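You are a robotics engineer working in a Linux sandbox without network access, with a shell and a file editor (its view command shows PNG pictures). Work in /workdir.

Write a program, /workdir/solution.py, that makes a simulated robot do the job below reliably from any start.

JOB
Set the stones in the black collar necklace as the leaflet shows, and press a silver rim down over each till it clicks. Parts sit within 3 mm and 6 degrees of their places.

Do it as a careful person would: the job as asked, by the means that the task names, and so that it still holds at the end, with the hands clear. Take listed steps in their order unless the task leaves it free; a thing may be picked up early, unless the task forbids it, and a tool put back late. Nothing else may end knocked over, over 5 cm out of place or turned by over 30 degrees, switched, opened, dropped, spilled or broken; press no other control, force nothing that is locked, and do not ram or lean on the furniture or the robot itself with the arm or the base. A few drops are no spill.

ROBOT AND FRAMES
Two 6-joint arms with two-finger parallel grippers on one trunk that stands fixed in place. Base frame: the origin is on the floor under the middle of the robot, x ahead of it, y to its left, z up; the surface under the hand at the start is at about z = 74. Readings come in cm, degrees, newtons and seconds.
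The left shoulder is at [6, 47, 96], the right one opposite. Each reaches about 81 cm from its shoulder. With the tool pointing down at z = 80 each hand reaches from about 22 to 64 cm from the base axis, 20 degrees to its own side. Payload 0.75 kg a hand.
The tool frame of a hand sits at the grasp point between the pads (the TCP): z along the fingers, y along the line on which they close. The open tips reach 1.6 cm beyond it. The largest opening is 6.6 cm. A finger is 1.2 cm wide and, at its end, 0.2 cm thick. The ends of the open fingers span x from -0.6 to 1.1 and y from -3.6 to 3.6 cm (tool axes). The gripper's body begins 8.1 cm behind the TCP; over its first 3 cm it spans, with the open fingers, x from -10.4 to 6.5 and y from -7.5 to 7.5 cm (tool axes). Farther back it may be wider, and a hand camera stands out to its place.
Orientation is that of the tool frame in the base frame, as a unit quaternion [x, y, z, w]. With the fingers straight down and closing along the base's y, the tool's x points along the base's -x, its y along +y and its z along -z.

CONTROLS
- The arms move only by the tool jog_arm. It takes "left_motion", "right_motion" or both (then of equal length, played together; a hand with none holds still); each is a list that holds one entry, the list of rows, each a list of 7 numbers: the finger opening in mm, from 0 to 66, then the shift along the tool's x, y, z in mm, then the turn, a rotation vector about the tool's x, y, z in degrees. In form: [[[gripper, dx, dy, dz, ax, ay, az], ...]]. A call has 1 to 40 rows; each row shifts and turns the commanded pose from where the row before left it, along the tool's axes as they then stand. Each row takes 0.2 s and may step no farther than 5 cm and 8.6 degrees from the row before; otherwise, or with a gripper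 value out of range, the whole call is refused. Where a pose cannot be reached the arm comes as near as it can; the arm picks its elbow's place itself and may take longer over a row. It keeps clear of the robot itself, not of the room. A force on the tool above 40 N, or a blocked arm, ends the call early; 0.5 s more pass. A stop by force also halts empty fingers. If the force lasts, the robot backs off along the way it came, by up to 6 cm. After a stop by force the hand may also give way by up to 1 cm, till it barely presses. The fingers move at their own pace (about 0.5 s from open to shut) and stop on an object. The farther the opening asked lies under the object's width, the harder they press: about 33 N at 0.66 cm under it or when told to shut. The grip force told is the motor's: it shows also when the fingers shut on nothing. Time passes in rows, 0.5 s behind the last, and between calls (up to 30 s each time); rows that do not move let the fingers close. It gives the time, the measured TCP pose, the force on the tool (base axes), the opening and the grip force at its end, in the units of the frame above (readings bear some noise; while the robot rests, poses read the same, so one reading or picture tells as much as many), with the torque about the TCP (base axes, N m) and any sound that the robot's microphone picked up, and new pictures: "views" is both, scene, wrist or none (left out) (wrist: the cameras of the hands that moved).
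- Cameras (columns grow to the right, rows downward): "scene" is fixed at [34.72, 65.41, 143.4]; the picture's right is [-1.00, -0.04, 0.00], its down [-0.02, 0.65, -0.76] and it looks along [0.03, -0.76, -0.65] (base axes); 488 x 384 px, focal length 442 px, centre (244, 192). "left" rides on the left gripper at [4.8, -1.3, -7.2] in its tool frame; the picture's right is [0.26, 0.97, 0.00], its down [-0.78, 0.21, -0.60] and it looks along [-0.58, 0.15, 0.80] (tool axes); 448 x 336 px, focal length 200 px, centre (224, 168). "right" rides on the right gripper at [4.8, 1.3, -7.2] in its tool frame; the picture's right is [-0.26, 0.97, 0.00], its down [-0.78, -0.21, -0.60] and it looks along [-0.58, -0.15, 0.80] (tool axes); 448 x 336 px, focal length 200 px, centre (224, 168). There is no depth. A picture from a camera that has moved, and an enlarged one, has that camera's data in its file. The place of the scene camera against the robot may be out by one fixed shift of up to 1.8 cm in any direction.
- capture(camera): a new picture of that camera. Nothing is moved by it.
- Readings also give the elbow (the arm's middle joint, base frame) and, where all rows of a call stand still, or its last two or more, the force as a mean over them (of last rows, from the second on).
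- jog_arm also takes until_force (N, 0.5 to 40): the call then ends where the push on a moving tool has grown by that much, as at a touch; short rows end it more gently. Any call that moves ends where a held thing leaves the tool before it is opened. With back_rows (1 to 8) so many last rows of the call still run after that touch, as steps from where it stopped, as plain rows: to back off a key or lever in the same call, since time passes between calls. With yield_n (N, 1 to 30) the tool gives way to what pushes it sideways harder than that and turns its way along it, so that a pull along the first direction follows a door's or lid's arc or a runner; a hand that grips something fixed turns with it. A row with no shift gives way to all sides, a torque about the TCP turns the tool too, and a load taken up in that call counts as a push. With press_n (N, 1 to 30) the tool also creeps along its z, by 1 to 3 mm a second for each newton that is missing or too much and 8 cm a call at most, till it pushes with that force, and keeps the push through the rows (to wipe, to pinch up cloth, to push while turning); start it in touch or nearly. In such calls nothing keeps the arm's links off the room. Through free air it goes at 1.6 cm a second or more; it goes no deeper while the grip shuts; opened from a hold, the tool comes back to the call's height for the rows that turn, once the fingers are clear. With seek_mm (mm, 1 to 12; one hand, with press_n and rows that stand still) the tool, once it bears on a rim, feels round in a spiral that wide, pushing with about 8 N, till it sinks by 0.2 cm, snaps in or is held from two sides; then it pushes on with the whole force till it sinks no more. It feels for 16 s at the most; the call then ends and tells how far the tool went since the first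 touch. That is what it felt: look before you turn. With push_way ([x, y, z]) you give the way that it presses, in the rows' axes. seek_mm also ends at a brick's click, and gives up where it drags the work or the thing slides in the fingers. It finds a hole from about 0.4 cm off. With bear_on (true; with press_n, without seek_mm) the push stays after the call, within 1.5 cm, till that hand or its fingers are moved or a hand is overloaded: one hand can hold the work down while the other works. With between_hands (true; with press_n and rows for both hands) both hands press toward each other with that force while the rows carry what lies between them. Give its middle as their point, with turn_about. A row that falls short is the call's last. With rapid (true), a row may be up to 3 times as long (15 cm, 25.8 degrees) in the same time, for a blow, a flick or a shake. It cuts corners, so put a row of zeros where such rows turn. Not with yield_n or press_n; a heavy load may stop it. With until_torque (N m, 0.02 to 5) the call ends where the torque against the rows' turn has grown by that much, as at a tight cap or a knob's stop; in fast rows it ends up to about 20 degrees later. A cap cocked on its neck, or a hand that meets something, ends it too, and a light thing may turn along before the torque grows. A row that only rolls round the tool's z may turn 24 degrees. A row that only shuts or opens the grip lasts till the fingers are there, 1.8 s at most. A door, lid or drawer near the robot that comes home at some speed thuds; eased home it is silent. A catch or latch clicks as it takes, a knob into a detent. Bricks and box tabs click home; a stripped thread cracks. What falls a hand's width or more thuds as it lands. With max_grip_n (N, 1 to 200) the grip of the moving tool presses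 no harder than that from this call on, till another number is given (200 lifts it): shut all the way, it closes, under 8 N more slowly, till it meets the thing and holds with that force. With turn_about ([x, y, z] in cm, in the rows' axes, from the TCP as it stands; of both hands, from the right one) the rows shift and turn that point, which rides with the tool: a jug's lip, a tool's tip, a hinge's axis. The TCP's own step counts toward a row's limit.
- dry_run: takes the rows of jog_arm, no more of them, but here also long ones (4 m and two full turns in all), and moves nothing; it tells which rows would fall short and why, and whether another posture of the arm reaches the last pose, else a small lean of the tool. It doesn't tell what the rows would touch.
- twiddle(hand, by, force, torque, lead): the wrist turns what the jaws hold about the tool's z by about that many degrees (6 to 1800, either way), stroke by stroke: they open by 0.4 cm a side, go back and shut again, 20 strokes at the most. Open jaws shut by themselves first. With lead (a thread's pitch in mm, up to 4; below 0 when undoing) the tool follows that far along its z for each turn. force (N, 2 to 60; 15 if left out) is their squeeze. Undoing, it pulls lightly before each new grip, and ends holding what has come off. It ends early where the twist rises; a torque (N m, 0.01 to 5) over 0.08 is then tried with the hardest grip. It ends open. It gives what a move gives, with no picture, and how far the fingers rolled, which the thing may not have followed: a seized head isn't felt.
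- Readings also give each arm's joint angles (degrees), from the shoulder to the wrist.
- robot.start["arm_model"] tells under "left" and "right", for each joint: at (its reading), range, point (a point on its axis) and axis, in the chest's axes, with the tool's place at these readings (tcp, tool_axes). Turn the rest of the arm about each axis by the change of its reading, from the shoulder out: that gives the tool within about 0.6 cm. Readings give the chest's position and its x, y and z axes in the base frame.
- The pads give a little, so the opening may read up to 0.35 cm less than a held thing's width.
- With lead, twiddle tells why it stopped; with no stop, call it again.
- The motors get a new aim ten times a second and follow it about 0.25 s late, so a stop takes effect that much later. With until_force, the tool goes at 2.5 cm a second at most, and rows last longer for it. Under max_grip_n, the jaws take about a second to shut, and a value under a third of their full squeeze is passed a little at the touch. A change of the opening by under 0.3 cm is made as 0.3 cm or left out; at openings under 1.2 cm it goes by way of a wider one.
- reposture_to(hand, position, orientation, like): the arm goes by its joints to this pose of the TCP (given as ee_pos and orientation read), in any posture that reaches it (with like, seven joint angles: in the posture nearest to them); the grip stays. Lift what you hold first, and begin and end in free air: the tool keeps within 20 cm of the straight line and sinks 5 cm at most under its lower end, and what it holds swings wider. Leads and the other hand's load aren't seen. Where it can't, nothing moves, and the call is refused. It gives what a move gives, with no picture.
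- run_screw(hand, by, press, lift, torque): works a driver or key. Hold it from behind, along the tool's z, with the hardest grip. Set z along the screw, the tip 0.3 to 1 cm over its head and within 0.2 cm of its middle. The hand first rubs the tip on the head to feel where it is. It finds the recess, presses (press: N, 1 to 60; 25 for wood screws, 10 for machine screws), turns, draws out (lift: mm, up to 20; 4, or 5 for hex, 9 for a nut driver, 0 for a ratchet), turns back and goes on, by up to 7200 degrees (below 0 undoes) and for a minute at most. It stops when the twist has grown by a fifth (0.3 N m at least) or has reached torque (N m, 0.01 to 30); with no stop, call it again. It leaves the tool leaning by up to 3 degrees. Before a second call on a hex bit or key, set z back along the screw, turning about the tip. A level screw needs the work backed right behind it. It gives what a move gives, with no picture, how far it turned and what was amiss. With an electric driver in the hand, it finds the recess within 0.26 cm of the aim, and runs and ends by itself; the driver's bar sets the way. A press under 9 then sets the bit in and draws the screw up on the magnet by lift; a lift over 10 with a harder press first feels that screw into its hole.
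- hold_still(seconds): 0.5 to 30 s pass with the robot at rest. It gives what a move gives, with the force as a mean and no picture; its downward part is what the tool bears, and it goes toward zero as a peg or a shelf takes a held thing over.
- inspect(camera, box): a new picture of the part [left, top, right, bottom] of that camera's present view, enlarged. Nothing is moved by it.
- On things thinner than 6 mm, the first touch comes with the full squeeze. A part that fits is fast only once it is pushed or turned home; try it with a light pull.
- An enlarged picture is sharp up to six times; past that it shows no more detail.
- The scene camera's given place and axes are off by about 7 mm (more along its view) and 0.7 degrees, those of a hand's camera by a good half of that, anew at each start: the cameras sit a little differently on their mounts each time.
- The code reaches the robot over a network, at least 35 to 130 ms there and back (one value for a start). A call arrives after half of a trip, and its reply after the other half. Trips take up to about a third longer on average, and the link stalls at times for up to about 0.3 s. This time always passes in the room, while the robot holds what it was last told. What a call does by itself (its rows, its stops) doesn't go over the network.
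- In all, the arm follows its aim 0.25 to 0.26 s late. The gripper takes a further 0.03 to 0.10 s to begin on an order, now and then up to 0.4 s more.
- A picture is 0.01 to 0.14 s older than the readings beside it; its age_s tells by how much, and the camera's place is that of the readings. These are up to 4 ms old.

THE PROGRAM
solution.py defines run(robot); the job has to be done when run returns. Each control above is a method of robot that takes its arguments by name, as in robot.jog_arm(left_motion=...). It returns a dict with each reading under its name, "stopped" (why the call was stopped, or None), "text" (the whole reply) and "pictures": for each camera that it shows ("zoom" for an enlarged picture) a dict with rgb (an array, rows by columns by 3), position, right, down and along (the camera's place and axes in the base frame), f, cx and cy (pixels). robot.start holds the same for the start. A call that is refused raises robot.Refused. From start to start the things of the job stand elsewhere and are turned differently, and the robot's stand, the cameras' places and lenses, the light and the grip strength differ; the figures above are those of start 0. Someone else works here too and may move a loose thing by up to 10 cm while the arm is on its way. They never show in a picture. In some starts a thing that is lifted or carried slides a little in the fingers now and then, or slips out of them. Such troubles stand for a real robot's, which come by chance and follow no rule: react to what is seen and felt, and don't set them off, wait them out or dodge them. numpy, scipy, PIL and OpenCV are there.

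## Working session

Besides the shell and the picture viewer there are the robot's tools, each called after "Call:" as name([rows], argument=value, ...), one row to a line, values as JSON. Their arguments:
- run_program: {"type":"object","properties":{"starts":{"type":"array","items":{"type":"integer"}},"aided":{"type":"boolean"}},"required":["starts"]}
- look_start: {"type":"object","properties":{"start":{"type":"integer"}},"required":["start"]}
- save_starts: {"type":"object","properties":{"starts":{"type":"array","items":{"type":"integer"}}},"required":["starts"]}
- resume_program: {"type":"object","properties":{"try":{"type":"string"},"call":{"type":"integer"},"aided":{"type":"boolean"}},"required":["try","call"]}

Start 0 reads:
time: 0.0
left_ee_pos: [33.23, 12.31, 101.51]
left_orientation: [0.0, 1.0, 0.004, -0.003]
left_wrist_force: [-0.3, 1.2, -0.2]
left_ft_torque: [-0.05, -0.01, 0.02]
left_width: 6.6
left_grasp_force: 0.1
left_joint angles: [51.9, 16.7, 0.0, 76.2, 0.0, 87.7, 51.9]
left_elbow: [14.91, 35.68, 123.0]
right_ee_pos: [30.1, -18.59, 107.83]
right_orientation: [-0.001, 1.0, -0.004, -0.004]
right_wrist_force: [0.5, -0.8, 1.3]
right_ft_torque: [0.03, 0.03, -0.01]
right_width: 6.6
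right_grasp_force: 0.1
right_joint angles: [49.6, 3.1, 0.0, 82.8, 0.1, 94.8, 49.5]
right_elbow: [10.89, -41.3, 125.59]
chest position: [-0.0, 0.01, 96.02]
chest axes: [[1.0, 0.0, 0.0], [0.0, 1.0, 0.0], [0.0, 0.0, 1.0]]
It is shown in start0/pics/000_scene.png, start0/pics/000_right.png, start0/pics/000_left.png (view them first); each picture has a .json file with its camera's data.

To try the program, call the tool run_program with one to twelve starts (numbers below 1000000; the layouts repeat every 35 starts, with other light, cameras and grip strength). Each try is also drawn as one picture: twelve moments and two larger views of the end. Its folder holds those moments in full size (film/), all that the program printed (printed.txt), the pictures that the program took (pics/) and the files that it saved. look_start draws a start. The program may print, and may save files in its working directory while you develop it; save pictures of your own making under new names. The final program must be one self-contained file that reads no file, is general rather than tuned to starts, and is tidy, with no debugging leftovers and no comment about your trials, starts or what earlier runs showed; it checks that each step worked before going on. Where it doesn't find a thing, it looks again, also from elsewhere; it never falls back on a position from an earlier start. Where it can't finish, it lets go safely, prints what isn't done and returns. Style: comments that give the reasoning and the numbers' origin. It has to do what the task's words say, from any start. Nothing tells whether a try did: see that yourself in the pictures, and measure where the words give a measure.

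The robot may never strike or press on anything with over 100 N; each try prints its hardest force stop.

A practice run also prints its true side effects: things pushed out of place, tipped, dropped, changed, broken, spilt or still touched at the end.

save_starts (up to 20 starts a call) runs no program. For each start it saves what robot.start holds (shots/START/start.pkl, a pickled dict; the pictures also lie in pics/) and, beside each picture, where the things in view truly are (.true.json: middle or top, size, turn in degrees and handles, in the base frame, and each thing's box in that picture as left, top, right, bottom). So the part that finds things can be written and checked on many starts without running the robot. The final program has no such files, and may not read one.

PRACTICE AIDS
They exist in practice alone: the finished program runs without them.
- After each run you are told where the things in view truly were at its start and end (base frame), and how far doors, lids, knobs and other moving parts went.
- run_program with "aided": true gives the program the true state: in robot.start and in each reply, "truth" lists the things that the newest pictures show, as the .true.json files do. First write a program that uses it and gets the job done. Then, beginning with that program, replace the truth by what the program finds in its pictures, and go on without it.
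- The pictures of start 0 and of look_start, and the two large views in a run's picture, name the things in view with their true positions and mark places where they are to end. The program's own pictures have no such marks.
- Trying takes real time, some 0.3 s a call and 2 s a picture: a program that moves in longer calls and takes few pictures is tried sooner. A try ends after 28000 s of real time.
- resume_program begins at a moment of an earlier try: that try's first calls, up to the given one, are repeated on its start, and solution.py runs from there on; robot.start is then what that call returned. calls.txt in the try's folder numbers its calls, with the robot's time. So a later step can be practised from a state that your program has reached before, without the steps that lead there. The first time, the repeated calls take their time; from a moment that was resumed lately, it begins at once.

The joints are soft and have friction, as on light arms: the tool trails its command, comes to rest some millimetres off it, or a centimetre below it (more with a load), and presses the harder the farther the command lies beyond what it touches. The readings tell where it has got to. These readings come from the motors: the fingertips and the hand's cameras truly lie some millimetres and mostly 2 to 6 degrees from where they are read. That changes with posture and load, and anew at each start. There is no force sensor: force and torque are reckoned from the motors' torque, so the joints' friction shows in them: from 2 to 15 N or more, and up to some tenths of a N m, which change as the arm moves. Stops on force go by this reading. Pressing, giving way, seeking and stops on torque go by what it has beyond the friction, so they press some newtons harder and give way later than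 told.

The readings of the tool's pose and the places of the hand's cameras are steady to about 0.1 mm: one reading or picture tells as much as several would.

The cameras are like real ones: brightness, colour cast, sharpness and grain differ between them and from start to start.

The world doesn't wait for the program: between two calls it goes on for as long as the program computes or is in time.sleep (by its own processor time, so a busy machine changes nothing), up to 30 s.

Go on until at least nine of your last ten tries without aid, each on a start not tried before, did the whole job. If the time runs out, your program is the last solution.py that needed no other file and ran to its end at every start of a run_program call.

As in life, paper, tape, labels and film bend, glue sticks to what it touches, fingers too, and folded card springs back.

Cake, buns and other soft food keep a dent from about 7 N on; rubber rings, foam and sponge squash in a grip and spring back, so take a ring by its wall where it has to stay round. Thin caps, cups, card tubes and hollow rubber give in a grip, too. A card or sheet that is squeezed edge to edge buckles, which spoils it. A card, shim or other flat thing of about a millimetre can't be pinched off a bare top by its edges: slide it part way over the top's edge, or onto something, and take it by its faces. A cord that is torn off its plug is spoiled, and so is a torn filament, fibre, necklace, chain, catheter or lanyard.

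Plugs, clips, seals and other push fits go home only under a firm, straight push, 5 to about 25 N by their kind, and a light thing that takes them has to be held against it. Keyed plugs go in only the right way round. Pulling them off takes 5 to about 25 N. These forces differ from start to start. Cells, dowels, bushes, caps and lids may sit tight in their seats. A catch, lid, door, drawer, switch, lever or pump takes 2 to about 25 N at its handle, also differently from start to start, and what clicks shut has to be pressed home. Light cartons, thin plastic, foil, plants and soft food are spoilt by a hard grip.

```bash
cd /workdir; ls -laR . | head -50; for f in start0/pics/*.json; do echo $f; cat $f; echo; done; nproc; free -g; python3 -c "import cv2, scipy, numpy, sys; print(cv2.__version__, scipy.__version__, numpy.__version__, sys.version)"; pip list 2>/dev/null
```

```text
.:
total 16
drwxr-xr-x  4 agent agent 4096 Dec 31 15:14 .
drwxr-xr-x 22 root  root  4096 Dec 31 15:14 ..
drwxr-xr-x  2 agent agent 4096 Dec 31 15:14 pics
drwxr-xr-x  3 agent agent 4096 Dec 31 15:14 start0

./pics:
total 8
drwxr-xr-x 2 agent agent 4096 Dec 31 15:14 .
drwxr-xr-x 4 agent agent 4096 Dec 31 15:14 ..

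./start0:
total 12
drwxr-xr-x 3 agent agent 4096 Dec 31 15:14 .
drwxr-xr-x 4 agent agent 4096 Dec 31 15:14 ..
drwxr-xr-x 2 agent agent 4096 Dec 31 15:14 pics

./start0/pics:
total 736
drwxr-xr-x 2 agent agent   4096 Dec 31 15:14 .
drwxr-xr-x 3 agent agent   4096 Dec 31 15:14 ..
-rw-r--r-- 1 agent agent    195 Jan  1  1970 000_left.json
-rw-r--r-- 1 agent agent 221599 Jan  1  1970 000_left.png
-rw-r--r-- 1 agent agent    197 Jan  1  1970 000_right.json
-rw-r--r-- 1 agent agent 211898 Jan  1  1970 000_right.png
-rw-r--r-- 1 agent agent    196 Jan  1  1970 000_scene.json
-rw-r--r-- 1 agent agent 293438 Jan  1  1970 000_scene.png
start0/pics/000_left.json
{"position": [28.53, 10.87, 108.76], "right": [-0.2572, 0.9663, 0.0095], "down": [0.7789, 0.2015, 0.5939], "along": [0.572, 0.1601, -0.8044], "f": 200.5, "cx": 224.0, "cy": 168.0, "age_s": 0.042}
start0/pics/000_right.json
{"position": [25.34, -17.21, 115.05], "right": [0.2537, 0.9673, -0.009], "down": [0.7808, -0.1992, 0.5922], "along": [0.571, -0.1572, -0.8057], "f": 200.5, "cx": 224.0, "cy": 168.0, "age_s": 0.027}
start0/pics/000_scene.json
{"position": [34.72, 65.41, 143.4], "right": [-0.9993, -0.0364, 0.0], "down": [-0.0238, 0.6534, -0.7567], "along": [0.0275, -0.7562, -0.6538], "f": 441.6, "cx": 244.0, "cy": 192.0, "age_s": 0.047}
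2
               total        used        free      shared  buff/cache   available
Mem:               3           0           3           0           0           3
Swap:              0           0           0
4.12.0 1.16.1 2.3.5 3.13.15 (main, Aug  5 2026, 12:25:43) [GCC 15.3.0]
```

View /workdir/start0/pics/000_scene.png

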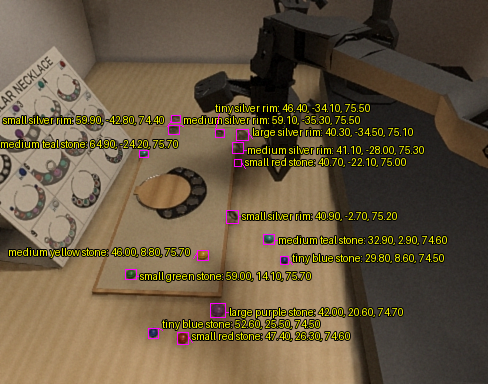

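View /workdir/start0/pics/000_left.png

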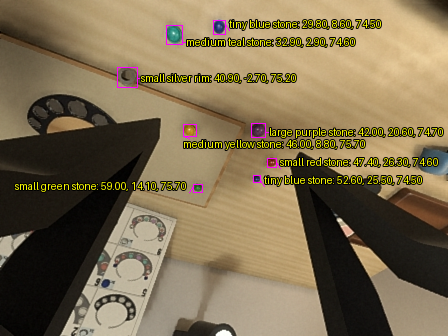

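View /workdir/start0/pics/000_right.png

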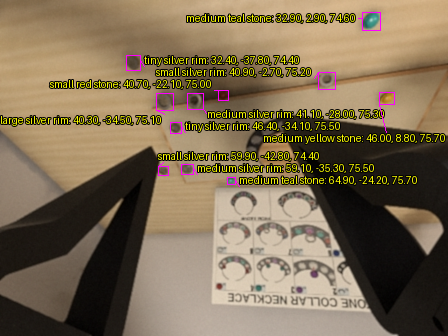

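Call:
save_starts(starts=[0,1,2,3,4,5,6,7,8,9,10,11,12,13,14,15,16,17,18,19])

```text
shots/0: start.pkl, pics/000_scene.true.json, pics/000_right.true.json, pics/000_left.true.json
shots/1: start.pkl, pics/000_scene.true.json, pics/000_right.true.json, pics/000_left.true.json
shots/2: start.pkl, pics/000_scene.true.json, pics/000_right.true.json, pics/000_left.true.json
shots/3: start.pkl, pics/000_scene.true.json, pics/000_right.true.json, pics/000_left.true.json
shots/4: start.pkl, pics/000_scene.true.json, pics/000_right.true.json, pics/000_left.true.json
shots/5: start.pkl, pics/000_scene.true.json, pics/000_right.true.json, pics/000_left.true.json
shots/6: start.pkl, pics/000_scene.true.json, pics/000_right.true.json, pics/000_left.true.json
shots/7: start.pkl, pics/000_scene.true.json, pics/000_right.true.json, pics/000_left.true.json
shots/8: start.pkl, pics/000_scene.true.json, pics/000_right.true.json, pics/000_left.true.json
shots/9: start.pkl, pics/000_scene.true.json, pics/000_right.true.json, pics/000_left.true.json
shots/10: start.pkl, pics/000_scene.true.json, pics/000_right.true.json, pics/000_left.true.json
shots/11: start.pkl, pics/000_scene.true.json, pics/000_right.true.json, pics/000_left.true.json
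shots/12: start.pkl, pics/000_scene.true.json, pics/000_right.true.json, pics/000_left.true.json
shots/13: start.pkl, pics/000_scene.true.json, pics/000_right.true.json, pics/000_left.true.json
shots/14: start.pkl, pics/000_scene.true.json, pics/000_right.true.json, pics/000_left.true.json
shots/15: start.pkl, pics/000_scene.true.json, pics/000_right.true.json, pics/000_left.true.json
shots/16: start.pkl, pics/000_scene.true.json, pics/000_right.true.json, pics/000_left.true.json
shots/17: start.pkl, pics/000_scene.true.json, pics/000_right.true.json, pics/000_left.true.json
shots/18: start.pkl, pics/000_scene.true.json, pics/000_right.true.json, pics/000_left.true.json
shots/19: start.pkl, pics/000_scene.true.json, pics/000_right.true.json, pics/000_left.true.json
```

Call:
look_start(start=1)

```text
time: 0.0
left_ee_pos: [31.46, 16.41, 107.44]
left_orientation: [0.0, 1.0, 0.005, -0.003]
left_wrist_force: [0.5, 1.1, -0.2]
left_ft_torque: [-0.03, 0.02, 0.01]
left_width: 6.6
left_grasp_force: 0.1
left_joint angles: [50.3, 8.2, 0.0, 76.9, 0.0, 95.7, 50.2]
left_elbow: [12.49, 39.2, 124.81]
right_ee_pos: [37.46, -18.57, 98.63]
right_orientation: [-0.002, 1.0, -0.004, -0.004]
right_wrist_force: [0.1, 0.1, 0.3]
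right_ft_torque: [-0.06, 0.05, -0.02]
right_width: 6.6
right_grasp_force: 0.1
right_joint angles: [42.1, 14.1, 0.0, 85.6, 0.0, 81.1, 41.9]
right_elbow: [15.69, -38.19, 123.69]
chest position: [-0.0, -0.02, 96.0]
chest axes: [[1.0, 0.0004, 0.0], [-0.0004, 1.0, 0.0], [0.0, 0.0, 1.0]]
pictures: runs/002_start1/pics/000_scene.png, runs/002_start1/pics/000_right.png, runs/002_start1/pics/000_left.png
```

```bash
cd /workdir; ls shots/0 shots/0/pics; cat shots/0/pics/000_scene.true.json; echo; python3 -c "
import pickle
d=pickle.load(open('shots/0/start.pkl','rb'))
for k,v in d.items():
    if k=='pictures':
        for c,p in v.items(): print(c,{a:(b.shape if a=='rgb' else b) for a,b in p.items()})
    else: print(k,':',v)
"
```

```text
shots/0:
pics
start.pkl

shots/0/pics:
000_left.json
000_left.png
000_left.true.json
000_right.json
000_right.png
000_right.true.json
000_scene.json
000_scene.png
000_scene.true.json
{"time_s": 0.0, "things": [{"name": "large purple stone", "centre": [42.0, 20.6, 74.7], "size": [2.6, 2.6, 1.3], "yaw": 83.0, "tilt": 0, "foot_top_z": [74.0, 75.3], "box": [210, 303, 225, 317]}, {"name": "medium teal stone", "centre": [32.9, 2.9, 74.6], "size": [2.2, 2.2, 1.2], "yaw": -73.0, "tilt": 0, "foot_top_z": [74.0, 75.2], "box": [263, 234, 274, 244]}, {"name": "medium teal stone", "centre": [64.9, -24.2, 75.7], "size": [2.2, 2.2, 1.2], "yaw": 17.0, "tilt": 0, "foot_top_z": [75.1, 76.3], "box": [139, 150, 148, 157]}, {"name": "small red stone", "centre": [47.4, 26.3, 74.6], "size": [1.9, 1.9, 1.2], "yaw": -172.0, "tilt": 0, "foot_top_z": [74.0, 75.2], "box": [177, 332, 188, 344]}, {"name": "small red stone", "centre": [40.7, -22.1, 75.0], "size": [1.9, 1.9, 1.2], "yaw": 139.0, "tilt": 55, "foot_top_z": [73.7, 76.4], "box": [234, 159, 241, 166]}, {"name":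 "tiny blue stone", "centre": [52.6, 25.5, 74.5], "size": [1.6, 1.6, 1.1], "yaw": 6.0, "tilt": 0, "foot_top_z": [74.0, 75.1], "box": [148, 328, 158, 338]}, {"name": "tiny blue stone", "centre": [29.8, 8.6, 74.5], "size": [1.6, 1.6, 1.1], "yaw": 100.0, "tilt": 0, "foot_top_z": [74.0, 75.1], "box": [280, 256, 288, 264]}, {"name": "large silver rim", "centre": [40.3, -34.5, 75.1], "size": [3.4, 3.4, 0.9], "yaw": -95.0, "tilt": 23, "foot_top_z": [73.9, 76.2], "box": [236, 129, 248, 140]}, {"name": "medium silver rim", "centre": [41.1, -28.0, 75.3], "size": [3.0, 3.0, 0.9], "yaw": -100.0, "tilt": 44, "foot_top_z": [73.8, 76.9], "box": [232, 142, 243, 153]}, {"name": "medium silver rim", "centre": [59.1, -35.3, 75.5], "size": [3.0, 3.0, 0.9], "yaw": -142.0, "tilt": 0, "foot_top_z": [75.1, 76.0], "box": [168, 125, 179, 134]}, {"name": "small silver rim", "centre": [59.9, -42.8, 74.4], "size": [2.7, 2.7, 0.9], "yaw": -79.0, "tilt": 0, "foot_top_z": [74.0, 74.9], "box": [171, 115, 180, 122]}, {"name": "small silver rim", "centre": [40.9, -2.7, 75.2], "size": [2.7, 2.7, 0.9], "yaw": 159.0, "tilt": 39, "foot_top_z": [73.8, 76.6], "box": [226, 210, 238, 223]}, {"name": "tiny silver rim", "centre": [46.4, -34.1, 75.5], "size": [2.4, 2.4, 0.9], "yaw": -32.0, "tilt": 0, "foot_top_z": [75.1, 76.0], "box": [215, 129, 224, 137]}, {"name": "tiny silver rim", "centre": [32.4, -37.8, 74.4], "size": [2.4, 2.4, 0.9], "yaw": -161.0, "tilt": 0, "foot_top_z": [74.0, 74.9]}, {"name": "medium yellow stone", "centre": [46.0, 8.8, 75.7], "size": [2.2, 2.2, 1.2], "yaw": -90.0, "tilt": 0, "foot_top_z": [75.1, 76.3], "box": [197, 250, 208, 260]}, {"name": "small green stone", "centre": [59.0, 14.1, 75.7], "size": [1.9, 1.9, 1.2], "yaw": -90.0, "tilt": 0, "foot_top_z": [75.1, 76.3], "box": [125, 269, 136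, 279]}]}
stopped : None
text : time: 0.0
left_ee_pos: [33.23, 12.31, 101.51]
left_orientation: [0.0, 1.0, 0.004, -0.003]
left_wrist_force: [-0.3, 1.2, -0.2]
left_ft_torque: [-0.05, -0.01, 0.02]
left_width: 6.6
left_grasp_force: 0.1
left_joint angles: [51.9, 16.7, 0.0, 76.2, 0.0, 87.7, 51.9]
left_elbow: [14.91, 35.68, 123.0]
right_ee_pos: [30.1, -18.59, 107.83]
right_orientation: [-0.001, 1.0, -0.004, -0.004]
right_wrist_force: [0.5, -0.8, 1.3]
right_ft_torque: [0.03, 0.03, -0.01]
right_width: 6.6
right_grasp_force: 0.1
right_joint angles: [49.6, 3.1, 0.0, 82.8, 0.1, 94.8, 49.5]
right_elbow: [10.89, -41.3, 125.59]
chest position: [-0.0, 0.01, 96.02]
chest axes: [[1.0, 0.0, 0.0], [0.0, 1.0, 0.0], [0.0, 0.0, 1.0]]
time : 0.0
left_ee_pos : [33.23, 12.31, 101.51]
left_orientation : [0.0, 1.0, 0.004, -0.003]
left_wrist_force : [-0.3, 1.2, -0.2]
left_ft_torque : [-0.05, -0.01, 0.02]
left_width : 6.6
left_grasp_force : 0.1
left_joint angles : [51.9, 16.7, 0.0, 76.2, 0.0, 87.7, 51.9]
left_elbow : [14.91, 35.68, 123.0]
right_ee_pos : [30.1, -18.59, 107.83]
right_orientation : [-0.001, 1.0, -0.004, -0.004]
right_wrist_force : [0.5, -0.8, 1.3]
right_ft_torque : [0.03, 0.03, -0.01]
right_width : 6.6
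right_grasp_force : 0.1
right_joint angles : [49.6, 3.1, 0.0, 82.8, 0.1, 94.8, 49.5]
right_elbow : [10.89, -41.3, 125.59]
chest position : [-0.0, 0.01, 96.02]
chest axes : [[1.0, 0.0, 0.0], [0.0, 1.0, 0.0], [0.0, 0.0, 1.0]]
scene {'position': array([ 34.72,  65.41, 143.4 ]), 'right': array([-0.9993, -0.0364,  0.    ]), 'down': array([-0.0238,  0.6534, -0.7567]), 'along': array([ 0.0275, -0.7562, -0.6538]), 'f': 441.6, 'cx': 244.0, 'cy': 192.0, 'age_s': 0.047, 'rgb': (384, 488, 3)}
right {'position': array([ 25.34, -17.21, 115.05]), 'right': array([ 0.2537,  0.9673, -0.009 ]), 'down': array([ 0.7808, -0.1992,  0.5922]), 'along': array([ 0.571 , -0.1572, -0.8057]), 'f': 200.5, 'cx': 224.0, 'cy': 168.0, 'age_s': 0.027, 'rgb': (336, 448, 3)}
left {'position': array([ 28.53,  10.87, 108.76]), 'right': array([-0.2572,  0.9663,  0.0095]), 'down': array([0.7789, 0.2015, 0.5939]), 'along': array([ 0.572 ,  0.1601, -0.8044]), 'f': 200.5, 'cx': 224.0, 'cy': 168.0, 'age_s': 0.042, 'rgb': (336, 448, 3)}
arm_model : {'left': {'at': [51.87, 16.75, 0.0, 76.17, 0.02, 87.71, 51.85], 'range': [[-175.0, 175.0], [-104.0, 70.0], [0.0, 0.0], [2.0, 178.0], [-175.0, 175.0], [-105.0, 126.0], [-175.0, 175.0]], 'point': [[6.0, 47.0, -4.8], [6.0, 47.0, 0.0], [6.0, 47.0, 0.0], [14.86, 35.71, 27.01], [27.19, 20.0, 25.99], [33.36, 12.14, 25.48], [33.28, 12.23, 15.01]], 'axis': [[0.0, 0.0, -1.0], [0.7867, 0.6174, 0.0], [0.0, 0.0, 0.0], [0.7867, 0.6174, 0.0], [-0.6166, 0.7856, 0.0509], [0.7866, 0.6174, -0.0004], [0.0071, -0.0084, 0.9999]], 'slides': [False, False, False, False, False, False, False], 'tcp': [33.22, 12.31, 5.51], 'tool_axes': [[-1.0, -0.0005, 0.0063], [-0.0004, 1.0, 0.0084], [-0.0063, 0.0084, -0.9999]]}, 'right': {'at': [49.65, 3.05, 0.0, 82.82, 0.11, 94.77, 49.54], 'range': [[-175.0, 175.0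], [-104.0, 70.0], [0.0, 0.0], [2.0, 178.0], [-175.0, 175.0], [-105.0, 126.0], [-175.0, 175.0]], 'point': [[6.0, -47.0, -4.81], [6.0, -47.0, 0.0], [6.0, -47.0, 0.0], [10.88, -41.25, 29.64], [23.8, -26.05, 31.08], [30.26, -18.45, 31.8], [30.17, -18.52, 21.33]], 'axis': [[0.0, 0.0, 1.0], [-0.7621, 0.6475, 0.0], [0.0, 0.0, 0.0], [-0.7621, 0.6475, 0.0], [0.6458, 0.7601, 0.072], [-0.7622, 0.6474, 0.002], [-0.0087, -0.0072, -0.9999]], 'slides': [False, False, False, False, False, False, False], 'tcp': [30.09, -18.59, 11.83], 'tool_axes': [[-1.0, -0.0013, 0.008], [-0.0013, 1.0, -0.0072], [-0.0079, -0.0072, -0.9999]]}}
```

Call:
save_starts(starts=[20,21,22,23,24,25,26,27,28,29,30,31,32,33,34])

```text
shots/20: start.pkl, pics/000_scene.true.json, pics/000_right.true.json, pics/000_left.true.json
shots/21: start.pkl, pics/000_scene.true.json, pics/000_right.true.json, pics/000_left.true.json
shots/22: start.pkl, pics/000_scene.true.json, pics/000_right.true.json, pics/000_left.true.json
shots/23: start.pkl, pics/000_scene.true.json, pics/000_right.true.json, pics/000_left.true.json
shots/24: start.pkl, pics/000_scene.true.json, pics/000_right.true.json, pics/000_left.true.json
shots/25: start.pkl, pics/000_scene.true.json, pics/000_right.true.json, pics/000_left.true.json
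shots/26: start.pkl, pics/000_scene.true.json, pics/000_right.true.json, pics/000_left.true.json
shots/27: start.pkl, pics/000_scene.true.json, pics/000_right.true.json, pics/000_left.true.json
shots/28: start.pkl, pics/000_scene.true.json, pics/000_right.true.json, pics/000_left.true.json
shots/29: start.pkl, pics/000_scene.true.json, pics/000_right.true.json, pics/000_left.true.json
shots/30: start.pkl, pics/000_scene.true.json, pics/000_right.true.json, pics/000_left.true.json
shots/31: start.pkl, pics/000_scene.true.json, pics/000_right.true.json, pics/000_left.true.json
shots/32: start.pkl, pics/000_scene.true.json, pics/000_right.true.json, pics/000_left.true.json
shots/33: start.pkl, pics/000_scene.true.json, pics/000_right.true.json, pics/000_left.true.json
shots/34: start.pkl, pics/000_scene.true.json, pics/000_right.true.json, pics/000_left.true.json
```

```bash
cd /workdir; mkdir -p dev; cat > dev/mont.py <<'E'
import sys, pickle, cv2, numpy as np
def mont(ims, cols, out, scale=1):
    h=max(i.shape[0] for i in ims); w=max(i.shape[1] for i in ims)
    rows=(len(ims)+cols-1)//cols
    M=np.zeros((rows*h,cols*w,3),np.uint8)
    for k,i in enumerate(ims):
        M[(k//cols)*h:(k//cols)*h+i.shape[0],(k%cols)*w:(k%cols)*w+i.shape[1]]=i
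    if scale!=1: M=cv2.resize(M,None,fx=scale,fy=scale,interpolation=cv2.INTER_CUBIC if scale>1 else cv2.INTER_AREA)
    cv2.imwrite(out,M[:,:,::-1])
if __name__=='__main__':
    for g in range(3):
        ims=[]
        for s in range(g*12,min(35,g*12+12)):
            d=pickle.load(open(f'shots/{s}/start.pkl','rb'))
            im=d['pictures']['scene']['rgb'].copy()
            cv2.putText(im,str(s),(5,20),0,0.7,(255,255,0),2)
            ims.append(im)
        mont(ims,4,f'dev/scenes{g}.png')
E
python3 dev/mont.py
```

```text
(no output)
```

View /workdir/dev/scenes0.png

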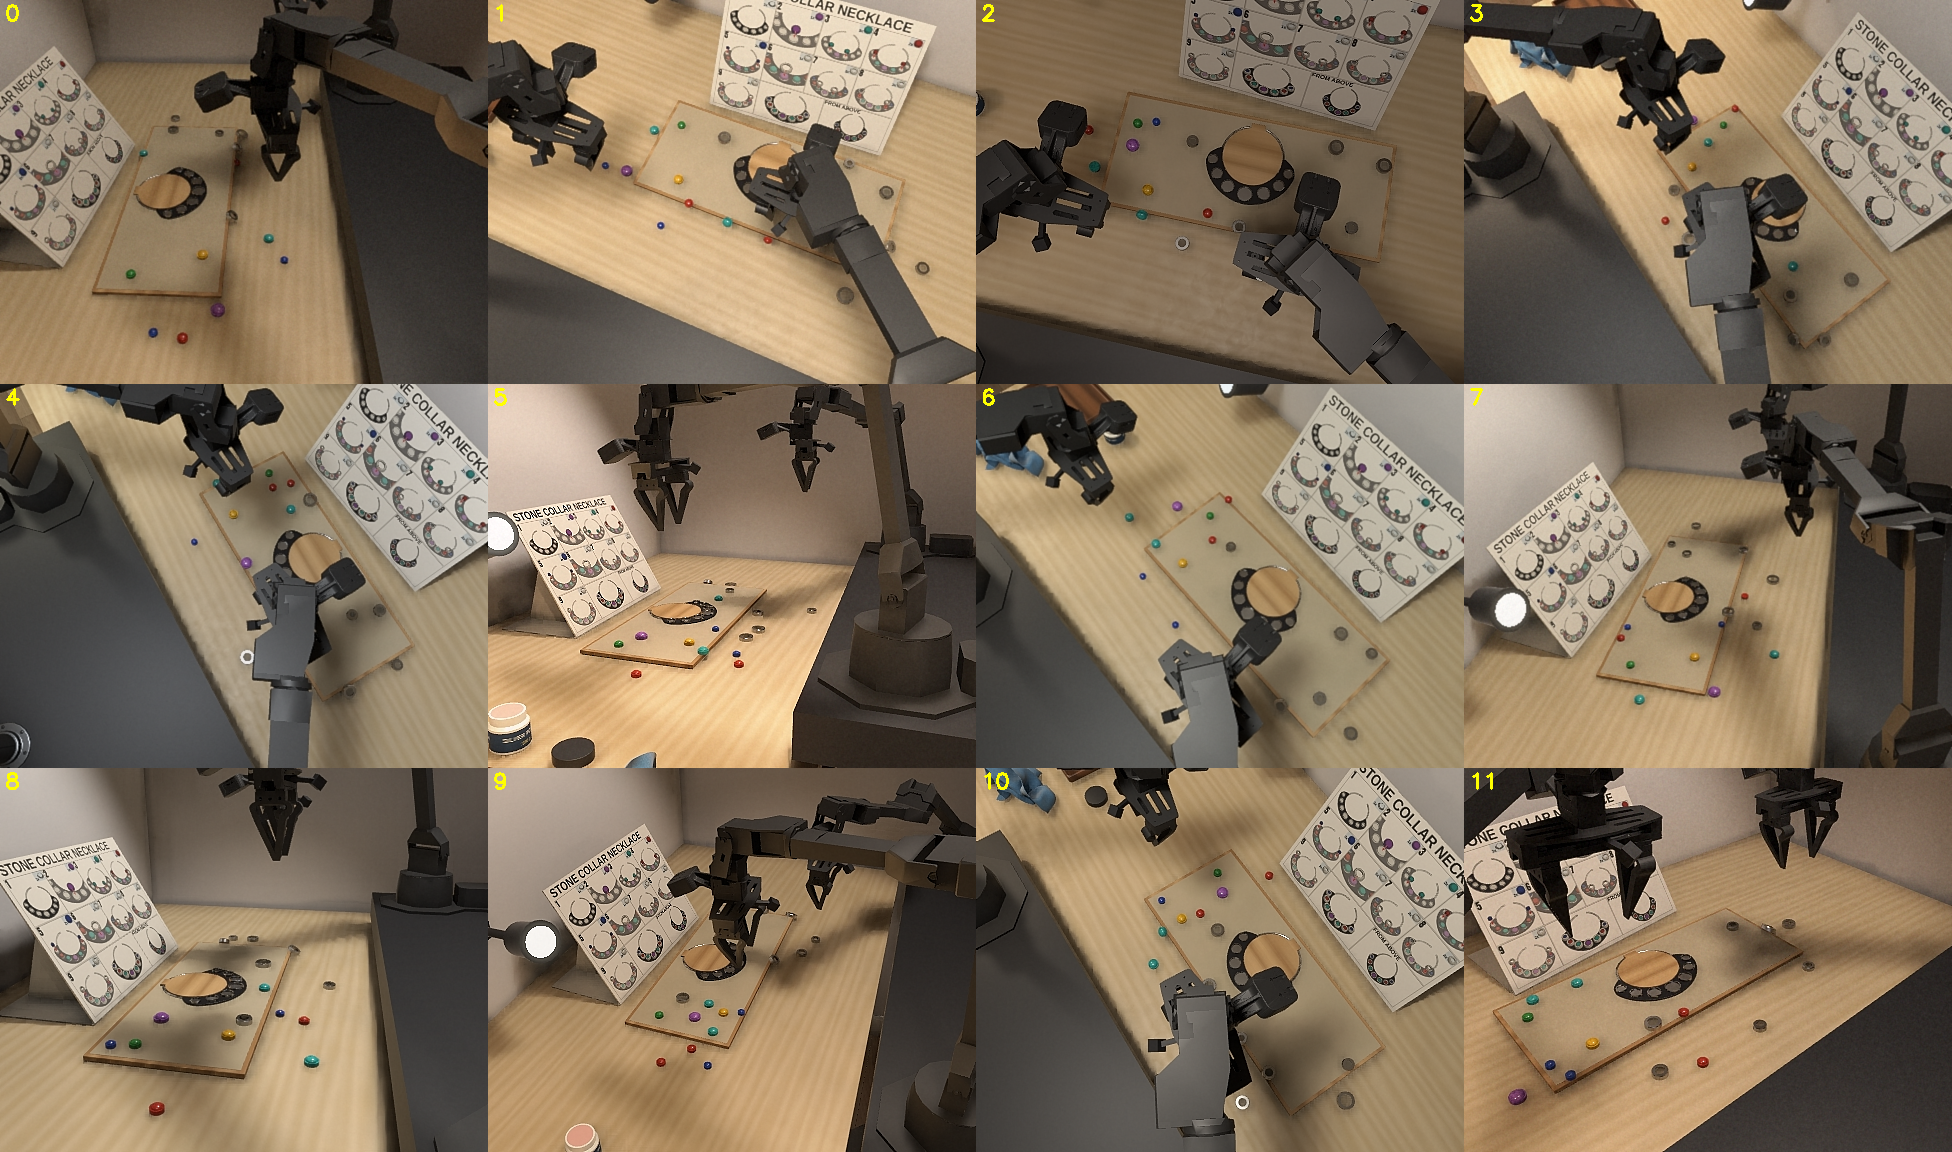

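```bash
cd /workdir; cat > dev/truth.py <<'E'
import json,glob
def truth(s):
    T={}
    for c in ('scene','left','right'):
        for t in json.load(open(f'/workdir/shots/{s}/pics/000_{c}.true.json'))['things']:
            T[(t['name'],tuple(t['centre']))]=t
    return list(T.values())
if __name__=='__main__':
    import collections
    for s in range(35):
        T=truth(s)
        print(s,len(T),' | '.join(f"{''.join(w[:2] for w in t['name'].split())} {t['centre'][0]:.0f},{t['centre'][1]:.0f},{t['centre'][2]:.1f}"+(f" T{t['tilt']}" if t['tilt'] else '') for t in T))
    print(collections.Counter((t['name'],tuple(t['size'])) for s in range(35) for t in truth(s)))
E
python3 dev/truth.py
```

```text
0 16 lapust 42,21,74.7 | metest 33,3,74.6 | metest 65,-24,75.7 | smrest 47,26,74.6 | smrest 41,-22,75.0 T55 | tiblst 53,26,74.5 | tiblst 30,9,74.5 | lasiri 40,-34,75.1 T23 | mesiri 41,-28,75.3 T44 | mesiri 59,-35,75.5 | smsiri 60,-43,74.4 | smsiri 41,-3,75.2 T39 | tisiri 46,-34,75.5 | tisiri 32,-38,74.4 | meyest 46,9,75.7 | smgrst 59,14,75.7
1 16 lapust 44,21,74.7 | metest 41,-5,75.2 T54 | metest 56,20,74.6 | smrest 42,4,75.7 | smrest 40,-14,75.0 T90 | tiblst 43,26,74.5 | tiblst 35,8,74.5 | lasiri 36,-33,74.4 | mesiri 60,-35,75.5 | mesiri 60,4,75.5 | smsiri 47,-46,74.4 | smsiri 49,-39,75.1 T36 | tisiri 64,-25,75.5 | tisiri 45,-25,75.5 | blcone 55,-10,75.5 | costbo 54,-10,74.8
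2 16 lapust 54,24,75.8 | metest 48,30,74.6 T180 | metest 41,19,75.2 T54 | smrest 44,6,75.7 | smrest 56,34,74.6 | tiblst 40,27,74.5 T180 | tiblst 60,20,75.6 | lasiri 35,-6,74.4 | mesiri 60,-26,75.5 | mesiri 62,-16,75.5 | smsiri 42,-0,75.5 | smsiri 37,10,74.4 | tisiri 58,12,75.5 | tisiri 47,-22,75.5 | meyest 46,19,75.7 | blcone 55,0,75.5
3 16 lapust 49,35,74.7 | metest 48,27,75.7 | metest 45,-9,75.7 | smrest 28,16,74.6 | smrest 59,31,75.7 | tiblst 31,-5,74.5 | tiblst 36,2,74.9 T58 | lasiri 30,10,74.4 | mesiri 53,-18,75.5 | mesiri 41,-13,75.5 | smsiri 41,-24,75.1 T31 | smsiri 34,22,74.4 | tisiri 33,-12,74.4 | tisiri 36,-20,75.1 T42 | meyest 41,24,75.7 | blcone 50,5,75.5
4 16 lapust 38,12,75.8 | metest 54,18,75.7 | metest 42,33,75.7 | smrest 57,24,75.7 | smrest 53,25,75.7 | tiblst 51,37,74.5 | tiblst 30,23,74.5 | lasiri 59,18,75.5 | mesiri 42,-24,75.1 T29 | mesiri 27,-7,74.4 | smsiri 33,-14,74.4 | smsiri 58,-13,75.5 | tisiri 52,-10,75.5 | tisiri 55,-24,74.4 | meyest 41,24,75.7 | blcone 50,5,75.5
5 16 lapust 57,24,75.8 | metest 42,27,75.7 | metest 51,-8,75.7 | smrest 50,39,74.6 | smrest 34,29,74.6 | tiblst 44,15,75.6 | tiblst 36,24,74.5 | lasiri 53,-26,74.4 | mesiri 36,9,74.4 | mesiri 37,15,74.4 | smsiri 39,-2,74.4 | smsiri 59,-24,75.2 T38 | tisiri 50,-16,75.5 | tisiri 26,-8,74.4 | meyest 46,24,75.7 | smgrst 59,29,75.7
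6 16 lapust 55,37,74.7 | metest 44,42,74.6 | metest 44,32,75.7 | smrest 65,30,75.7 | smrest 55,24,75.7 | tiblst 37,28,74.5 | tiblst 36,14,74.5 | lasiri 36,-1,74.4 | mesiri 41,-14,75.2 T35 | mesiri 61,-12,75.5 | smsiri 48,-18,75.5 | smsiri 48,-28,74.4 | tisiri 57,20,75.5 | tisiri 63,-19,75.5 | meyest 46,24,75.7 | smgrst 59,29,75.7
7 16 lapust 40,26,74.7 | metest 29,13,74.6 | metest 54,32,74.6 | smrest 39,-5,74.6 T180 | smrest 64,17,75.7 | tiblst 64,13,75.6 | tiblst 42,7,75.6 | lasiri 33,-14,74.4 | mesiri 42,2,75.5 | mesiri 59,-36,74.4 | smsiri 58,-19,75.5 | smsiri 42,-24,75.5 | tisiri 63,-23,75.5 | tisiri 34,5,74.4 | meyest 46,19,75.7 | blcone 55,0,75.5
8 16 lapust 53,10,75.8 | metest 39,-6,75.7 | metest 28,17,74.6 | smrest 46,32,74.6 | smrest 30,4,74.6 | tiblst 35,2,74.5 | tiblst 58,20,75.6 | lasiri 41,-19,75.5 | mesiri 48,-40,74.4 | mesiri 36,-30,75.2 T32 | smsiri 54,-34,75.2 T39 | smsiri 40,8,75.5 | tisiri 53,-39,74.4 | tisiri 27,-12,74.4 | meyest 41,14,75.7 | blcone 50,-5,75.5
9 16 lapust 56,27,75.8 | metest 51,30,75.7 | metest 55,22,75.7 | smrest 58,41,74.6 | smrest 54,35,74.6 | tiblst 47,22,75.6 | tiblst 49,39,74.5 | lasiri 47,-23,75.1 T25 | mesiri 62,22,75.5 | smsiri 46,0,75.2 T38 | smsiri 40,-6,74.4 | tisiri 38,-14,74.4 | tisiri 68,-17,75.5 | blcone 60,5,75.5 | meyest 51,24,75.7 | costbo 58,5,74.8
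10 16 lapust 52,24,75.8 | metest 30,18,74.6 | metest 36,24,75.2 T48 | smrest 64,22,74.6 | smrest 45,23,75.7 | tiblst 40,30,75.6 | tiblst 32,13,74.5 | lasiri 47,-27,74.4 | mesiri 38,8,75.5 | mesiri 46,17,75.5 | smsiri 30,-16,74.4 | smsiri 38,-14,75.5 | tisiri 52,-21,75.5 | tisiri 37,-5,75.5 | meyest 41,24,75.7 | smgrst 54,29,75.7
11 16 lapust 45,28,74.7 | metest 63,16,75.7 | metest 62,8,75.7 | smrest 32,2,74.6 | smrest 42,-2,75.7 | tiblst 46,21,75.6 | tiblst 42,20,75.6 | lasiri 52,-34,75.3 T32 | mesiri 44,4,75.5 | mesiri 51,-39,74.4 | smsiri 58,-28,75.5 | smsiri 35,8,74.4 | tisiri 32,-11,74.4 | tisiri 38,-30,74.4 | meyest 46,14,75.7 | blcone 55,-5,75.5
12 16 lapust 55,16,75.8 | metest 42,-8,75.7 | metest 60,12,75.7 | smrest 64,16,75.7 | smrest 28,14,74.6 | tiblst 39,8,74.5 T167 | tiblst 43,33,74.5 | lasiri 44,-20,75.5 | mesiri 48,-28,75.3 T39 | mesiri 63,-23,75.5 | smsiri 36,-15,74.4 | smsiri 41,4,75.2 T40 | tisiri 46,-15,75.5 | tisiri 39,-4,74.4 T180 | blcone 55,0,75.5 | meyest 46,19,75.7
13 16 lapust 52,36,74.7 | metest 26,29,74.6 | metest 48,-8,75.7 | smrest 64,25,75.7 | smrest 49,42,74.6 | tiblst 43,-13,75.6 | tiblst 36,19,74.5 | lasiri 37,0,74.4 | mesiri 61,-23,75.5 | mesiri 59,-8,75.5 | smsiri 36,-13,74.4 | smsiri 44,-19,75.5 | tisiri 56,-27,74.4 | tisiri 59,-14,75.5 | meyest 46,24,75.7 | blcone 55,5,75.5
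14 16 lapust 45,29,74.7 | metest 40,25,75.7 | metest 31,20,74.6 | smrest 40,34,74.6 | smrest 28,4,74.6 | tiblst 59,18,75.6 | tiblst 26,14,74.5 | lasiri 36,-14,75.1 T25 | mesiri 38,-2,75.5 | mesiri 45,-26,75.5 | smsiri 47,-16,75.5 | smsiri 59,-23,75.5 | tisiri 38,-7,75.5 | tisiri 43,-33,74.4 | blcone 50,0,75.5 | costbo 48,0,74.8
15 16 lapust 51,36,74.7 | metest 34,32,74.6 T180 | metest 58,18,75.7 | smrest 41,18,75.7 | smrest 42,35,74.6 T180 | tiblst 52,25,75.6 | tiblst 53,21,75.6 | lasiri 30,14,74.4 | mesiri 36,12,75.3 T41 | mesiri 41,-22,75.5 | smsiri 29,-2,74.4 | smsiri 46,-8,75.5 | tisiri 54,17,75.5 | tisiri 49,-15,75.5 | meyest 41,24,75.7 | blcone 50,5,75.5
16 16 lapust 33,10,74.7 | metest 32,16,74.6 | metest 59,-20,75.7 | smrest 38,20,75.7 | smrest 26,15,74.6 | tiblst 59,11,75.6 | tiblst 51,19,75.6 | lasiri 40,-37,74.4 | mesiri 36,-13,75.2 T35 | mesiri 36,-3,75.3 T38 | smsiri 34,-25,74.4 | smsiri 59,-36,74.4 | tisiri 50,-18,75.5 | tisiri 54,-18,75.5 | meyest 41,14,75.7 | smgrst 54,19,75.7
17 16 lapust 42,-6,75.8 | metest 45,22,75.7 | metest 42,9,75.7 | smrest 32,16,74.6 | smrest 63,6,75.7 | tiblst 53,23,75.6 | tiblst 60,7,75.6 | lasiri 35,-11,74.4 | mesiri 58,-29,75.5 | mesiri 52,-40,74.4 | smsiri 64,-19,75.5 | smsiri 36,8,74.4 | tisiri 34,-17,74.4 | tisiri 45,-32,75.5 | meyest 46,14,75.7 | blcone 55,-5,75.5
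18 16 lapust 69,31,75.8 | metest 38,29,74.6 | metest 39,24,74.6 | smrest 57,26,75.7 | smrest 70,25,75.7 | tiblst 52,19,75.6 | tiblst 48,9,75.6 | lasiri 40,9,74.4 | mesiri 53,-22,75.5 | mesiri 38,0,74.4 | smsiri 46,-4,75.2 T43 | smsiri 52,-17,75.5 | tisiri 61,-15,75.5 | tisiri 58,-27,74.4 | meyest 51,24,75.7 | blcone 60,5,75.5
19 16 lapust 59,30,75.8 | metest 37,29,75.7 | metest 28,24,74.6 | smrest 52,36,74.6 | smrest 41,40,74.6 | tiblst 59,-12,75.6 | tiblst 43,18,75.6 | lasiri 43,-34,74.4 | mesiri 54,-28,74.4 | mesiri 50,-22,75.5 | smsiri 46,-27,74.4 | smsiri 38,14,75.5 | tisiri 36,-10,75.1 T43 | tisiri 51,-13,75.5 | meyest 41,24,75.7 | blcone 50,5,75.5
20 16 lapust 55,12,75.8 | metest 40,2,75.7 | metest 34,10,74.6 T180 | smrest 49,16,75.7 | smrest 40,25,74.6 T180 | tiblst 34,6,74.5 | tiblst 30,13,74.5 | lasiri 48,-18,75.5 | mesiri 31,-10,74.4 | mesiri 38,-16,75.5 | smsiri 54,-34,75.3 T44 | smsiri 45,-25,75.5 | tisiri 55,-25,75.5 | tisiri 59,-18,75.5 | meyest 41,14,75.7 | smgrst 54,19,75.7
21 16 lapust 64,19,75.8 | metest 53,19,75.7 | metest 64,25,75.7 | smrest 48,29,74.9 T90 | smrest 44,25,75.7 | tiblst 55,23,75.6 | tiblst 30,19,74.5 | lasiri 46,-37,74.4 | mesiri 60,-24,75.5 | mesiri 63,-14,75.5 | smsiri 36,-22,74.4 | smsiri 42,12,75.5 | tisiri 42,1,75.5 | tisiri 32,-29,74.4 | blcone 55,0,75.5 | meyest 46,19,75.7
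22 16 lapust 38,21,74.7 | metest 48,32,74.6 | metest 63,20,75.7 | smrest 33,7,74.6 | smrest 54,25,75.7 | tiblst 42,30,74.5 T180 | tiblst 38,14,74.5 | lasiri 42,-29,75.0 T21 | mesiri 34,-7,74.4 | mesiri 53,-24,75.5 | smsiri 62,-27,75.5 | smsiri 58,-14,75.5 | tisiri 38,-19,74.4 | tisiri 49,-32,74.4 | meyest 46,19,75.7 | blcone 55,0,75.5
23 16 lapust 42,-10,74.7 | metest 52,34,74.6 | metest 41,10,74.6 | smrest 35,19,74.6 | smrest 49,7,75.7 | tiblst 53,-12,75.6 | tiblst 34,10,74.5 | lasiri 52,-28,75.3 T33 | mesiri 64,-19,75.5 | mesiri 44,-22,74.4 | smsiri 65,-31,74.4 | smsiri 58,-24,75.5 | tisiri 64,13,75.5 | tisiri 47,-0,75.5 | meyest 51,19,75.7 | blcone 60,0,75.5
24 16 lapust 54,25,75.8 | metest 29,13,74.6 | metest 36,7,74.6 | smrest 64,24,75.7 | smrest 51,14,75.7 | tiblst 39,20,74.8 T90 | tiblst 34,16,74.5 | lasiri 41,-22,75.2 T29 | mesiri 44,10,75.5 | mesiri 62,-16,75.5 | smsiri 48,-25,75.5 | smsiri 33,-6,74.4 | tisiri 39,-8,74.4 | tisiri 38,-16,74.4 | meyest 46,19,75.7 | blcone 55,0,75.5
25 16 lapust 42,5,75.8 | metest 60,14,75.7 | metest 27,8,74.6 | smrest 63,22,75.7 | smrest 47,32,74.6 | tiblst 60,7,75.6 | tiblst 55,12,75.6 | lasiri 61,-25,75.5 | mesiri 41,-39,74.4 | mesiri 41,-2,75.2 T36 | smsiri 48,-31,75.5 | smsiri 45,-22,75.5 | tisiri 49,-39,74.4 | tisiri 58,-32,75.5 | meyest 46,14,75.7 | blcone 55,-5,75.5
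26 16 lapust 40,20,74.7 | metest 50,33,74.6 | metest 28,17,74.6 | smrest 40,-1,74.6 | smrest 63,12,75.7 | tiblst 49,-18,75.6 | tiblst 58,32,74.5 | lasiri 34,-19,74.4 | mesiri 42,-18,75.5 | mesiri 34,9,74.4 | smsiri 56,-18,75.5 | smsiri 43,3,75.5 | tisiri 58,-24,75.5 | tisiri 37,-7,74.4 | blcone 55,0,75.5 | costbo 54,0,74.8
27 16 lapust 37,12,75.8 | metest 56,19,75.7 | metest 50,26,75.7 | smrest 50,34,74.6 | smrest 45,32,74.6 | tiblst 29,18,74.5 | tiblst 31,13,74.5 | lasiri 35,-13,75.0 T22 | mesiri 32,-6,74.4 | mesiri 30,4,74.4 | smsiri 45,-37,74.4 | smsiri 58,-20,75.5 | tisiri 36,-22,75.1 T39 | tisiri 37,-28,75.1 T42 | meyest 41,19,75.7 | blcone 50,0,75.5
28 16 lapust 42,7,75.8 | metest 42,39,74.6 | metest 43,12,75.7 | smrest 42,30,75.7 | smrest 52,17,75.7 | tiblst 43,20,75.6 | tiblst 45,16,75.6 | lasiri 63,-27,74.4 | mesiri 41,-14,75.2 T34 | mesiri 57,-19,75.5 | smsiri 58,-14,75.5 | smsiri 64,-16,75.5 | tisiri 41,-1,75.1 T38 | tisiri 30,-21,74.4 | meyest 46,24,75.7 | smgrst 59,29,75.7
29 16 lapust 54,34,74.7 | metest 58,-18,75.7 | metest 33,-7,74.6 | smrest 68,28,74.6 | smrest 65,-12,75.7 | tiblst 28,15,74.5 | tiblst 61,20,75.6 | lasiri 63,-23,75.5 | mesiri 54,-24,75.5 | mesiri 44,-9,75.5 | smsiri 41,-1,75.1 T35 | smsiri 62,-33,74.4 | tisiri 32,-13,74.4 | tisiri 47,-18,75.5 | meyest 46,19,75.7 | smgrst 59,24,75.7
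30 16 lapust 52,36,74.7 | metest 60,21,75.7 | metest 43,13,74.6 | smrest 60,31,75.7 | smrest 69,25,75.7 | tiblst 35,14,74.5 | tiblst 44,19,74.5 | lasiri 64,-14,75.5 | mesiri 48,-20,75.5 | mesiri 46,-15,75.2 T36 | smsiri 46,-5,75.2 T41 | smsiri 52,19,75.5 | tisiri 43,1,74.4 | tisiri 60,-33,74.4 | blcone 60,5,75.5 | costbo 58,5,74.8
31 16 lapust 47,23,75.8 | metest 27,14,74.6 | metest 29,26,74.6 | smrest 36,-2,75.1 T57 | smrest 28,-9,74.6 | tiblst 59,-12,75.6 | tiblst 44,35,74.5 | lasiri 28,-28,74.4 | mesiri 51,-39,74.4 | mesiri 59,14,75.5 | smsiri 31,-13,74.4 | smsiri 50,-32,74.4 | tisiri 43,-30,74.4 T180 | tisiri 37,-18,75.5 | meyest 41,19,75.7 | smgrst 54,24,75.7
32 16 lapust 39,3,75.8 | metest 29,-27,74.6 | metest 59,12,75.7 | smrest 47,22,74.6 | smrest 35,19,74.6 | tiblst 28,-20,74.5 | tiblst 40,15,75.6 | lasiri 37,-33,75.5 | mesiri 55,-30,75.5 | mesiri 55,-35,75.5 | smsiri 43,-29,75.5 | smsiri 59,-22,75.5 | tisiri 49,-45,74.4 | tisiri 38,-15,75.5 | meyest 41,9,75.7 | blcone 50,-10,75.5
33 16 lapust 45,18,75.8 | metest 54,18,75.7 | metest 34,10,74.6 T180 | smrest 50,38,74.6 | smrest 37,2,75.7 | tiblst 59,18,75.6 | tiblst 47,35,74.5 T180 | lasiri 56,-21,75.5 | mesiri 30,-5,74.4 | mesiri 39,-21,75.5 | smsiri 43,-13,75.5 | smsiri 32,17,74.4 | tisiri 54,-30,74.4 | tisiri 28,-12,74.4 | meyest 41,24,75.7 | smgrst 54,29,75.7
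34 16 lapust 44,35,74.7 | metest 50,-7,75.7 | metest 52,37,74.6 | smrest 32,24,74.6 | smrest 39,25,74.6 | tiblst 48,-11,75.6 | tiblst 45,11,75.6 | lasiri 55,-24,75.1 T25 | mesiri 60,-22,75.5 | mesiri 41,-18,75.2 T35 | smsiri 51,-15,75.5 | smsiri 33,-2,74.4 | tisiri 60,-9,75.5 | tisiri 49,-24,75.1 T36 | blcone 55,5,75.5 | meyest 46,24,75.7
Counter({('medium teal stone', (2.2, 2.2, 1.2)): 70, ('small red stone', (1.9, 1.9, 1.2)): 70, ('tiny blue stone', (1.6, 1.6, 1.1)): 70, ('small silver rim', (2.7, 2.7, 0.9)): 70, ('tiny silver rim', (2.4, 2.4, 0.9)): 70, ('medium silver rim', (3.0, 3.0, 0.9)): 69, ('large purple stone', (2.6, 2.6, 1.3)): 35, ('large silver rim', (3.4, 3.4, 0.9)): 35, ('medium yellow stone', (2.2, 2.2, 1.2)): 31, ('black collar necklace', (17.8, 16.2, 0.9)): 25, ('small green stone', (1.9, 1.9, 1.2)): 10, ('collar stone board', (56.0, 24.0, 1.6)): 5})
```

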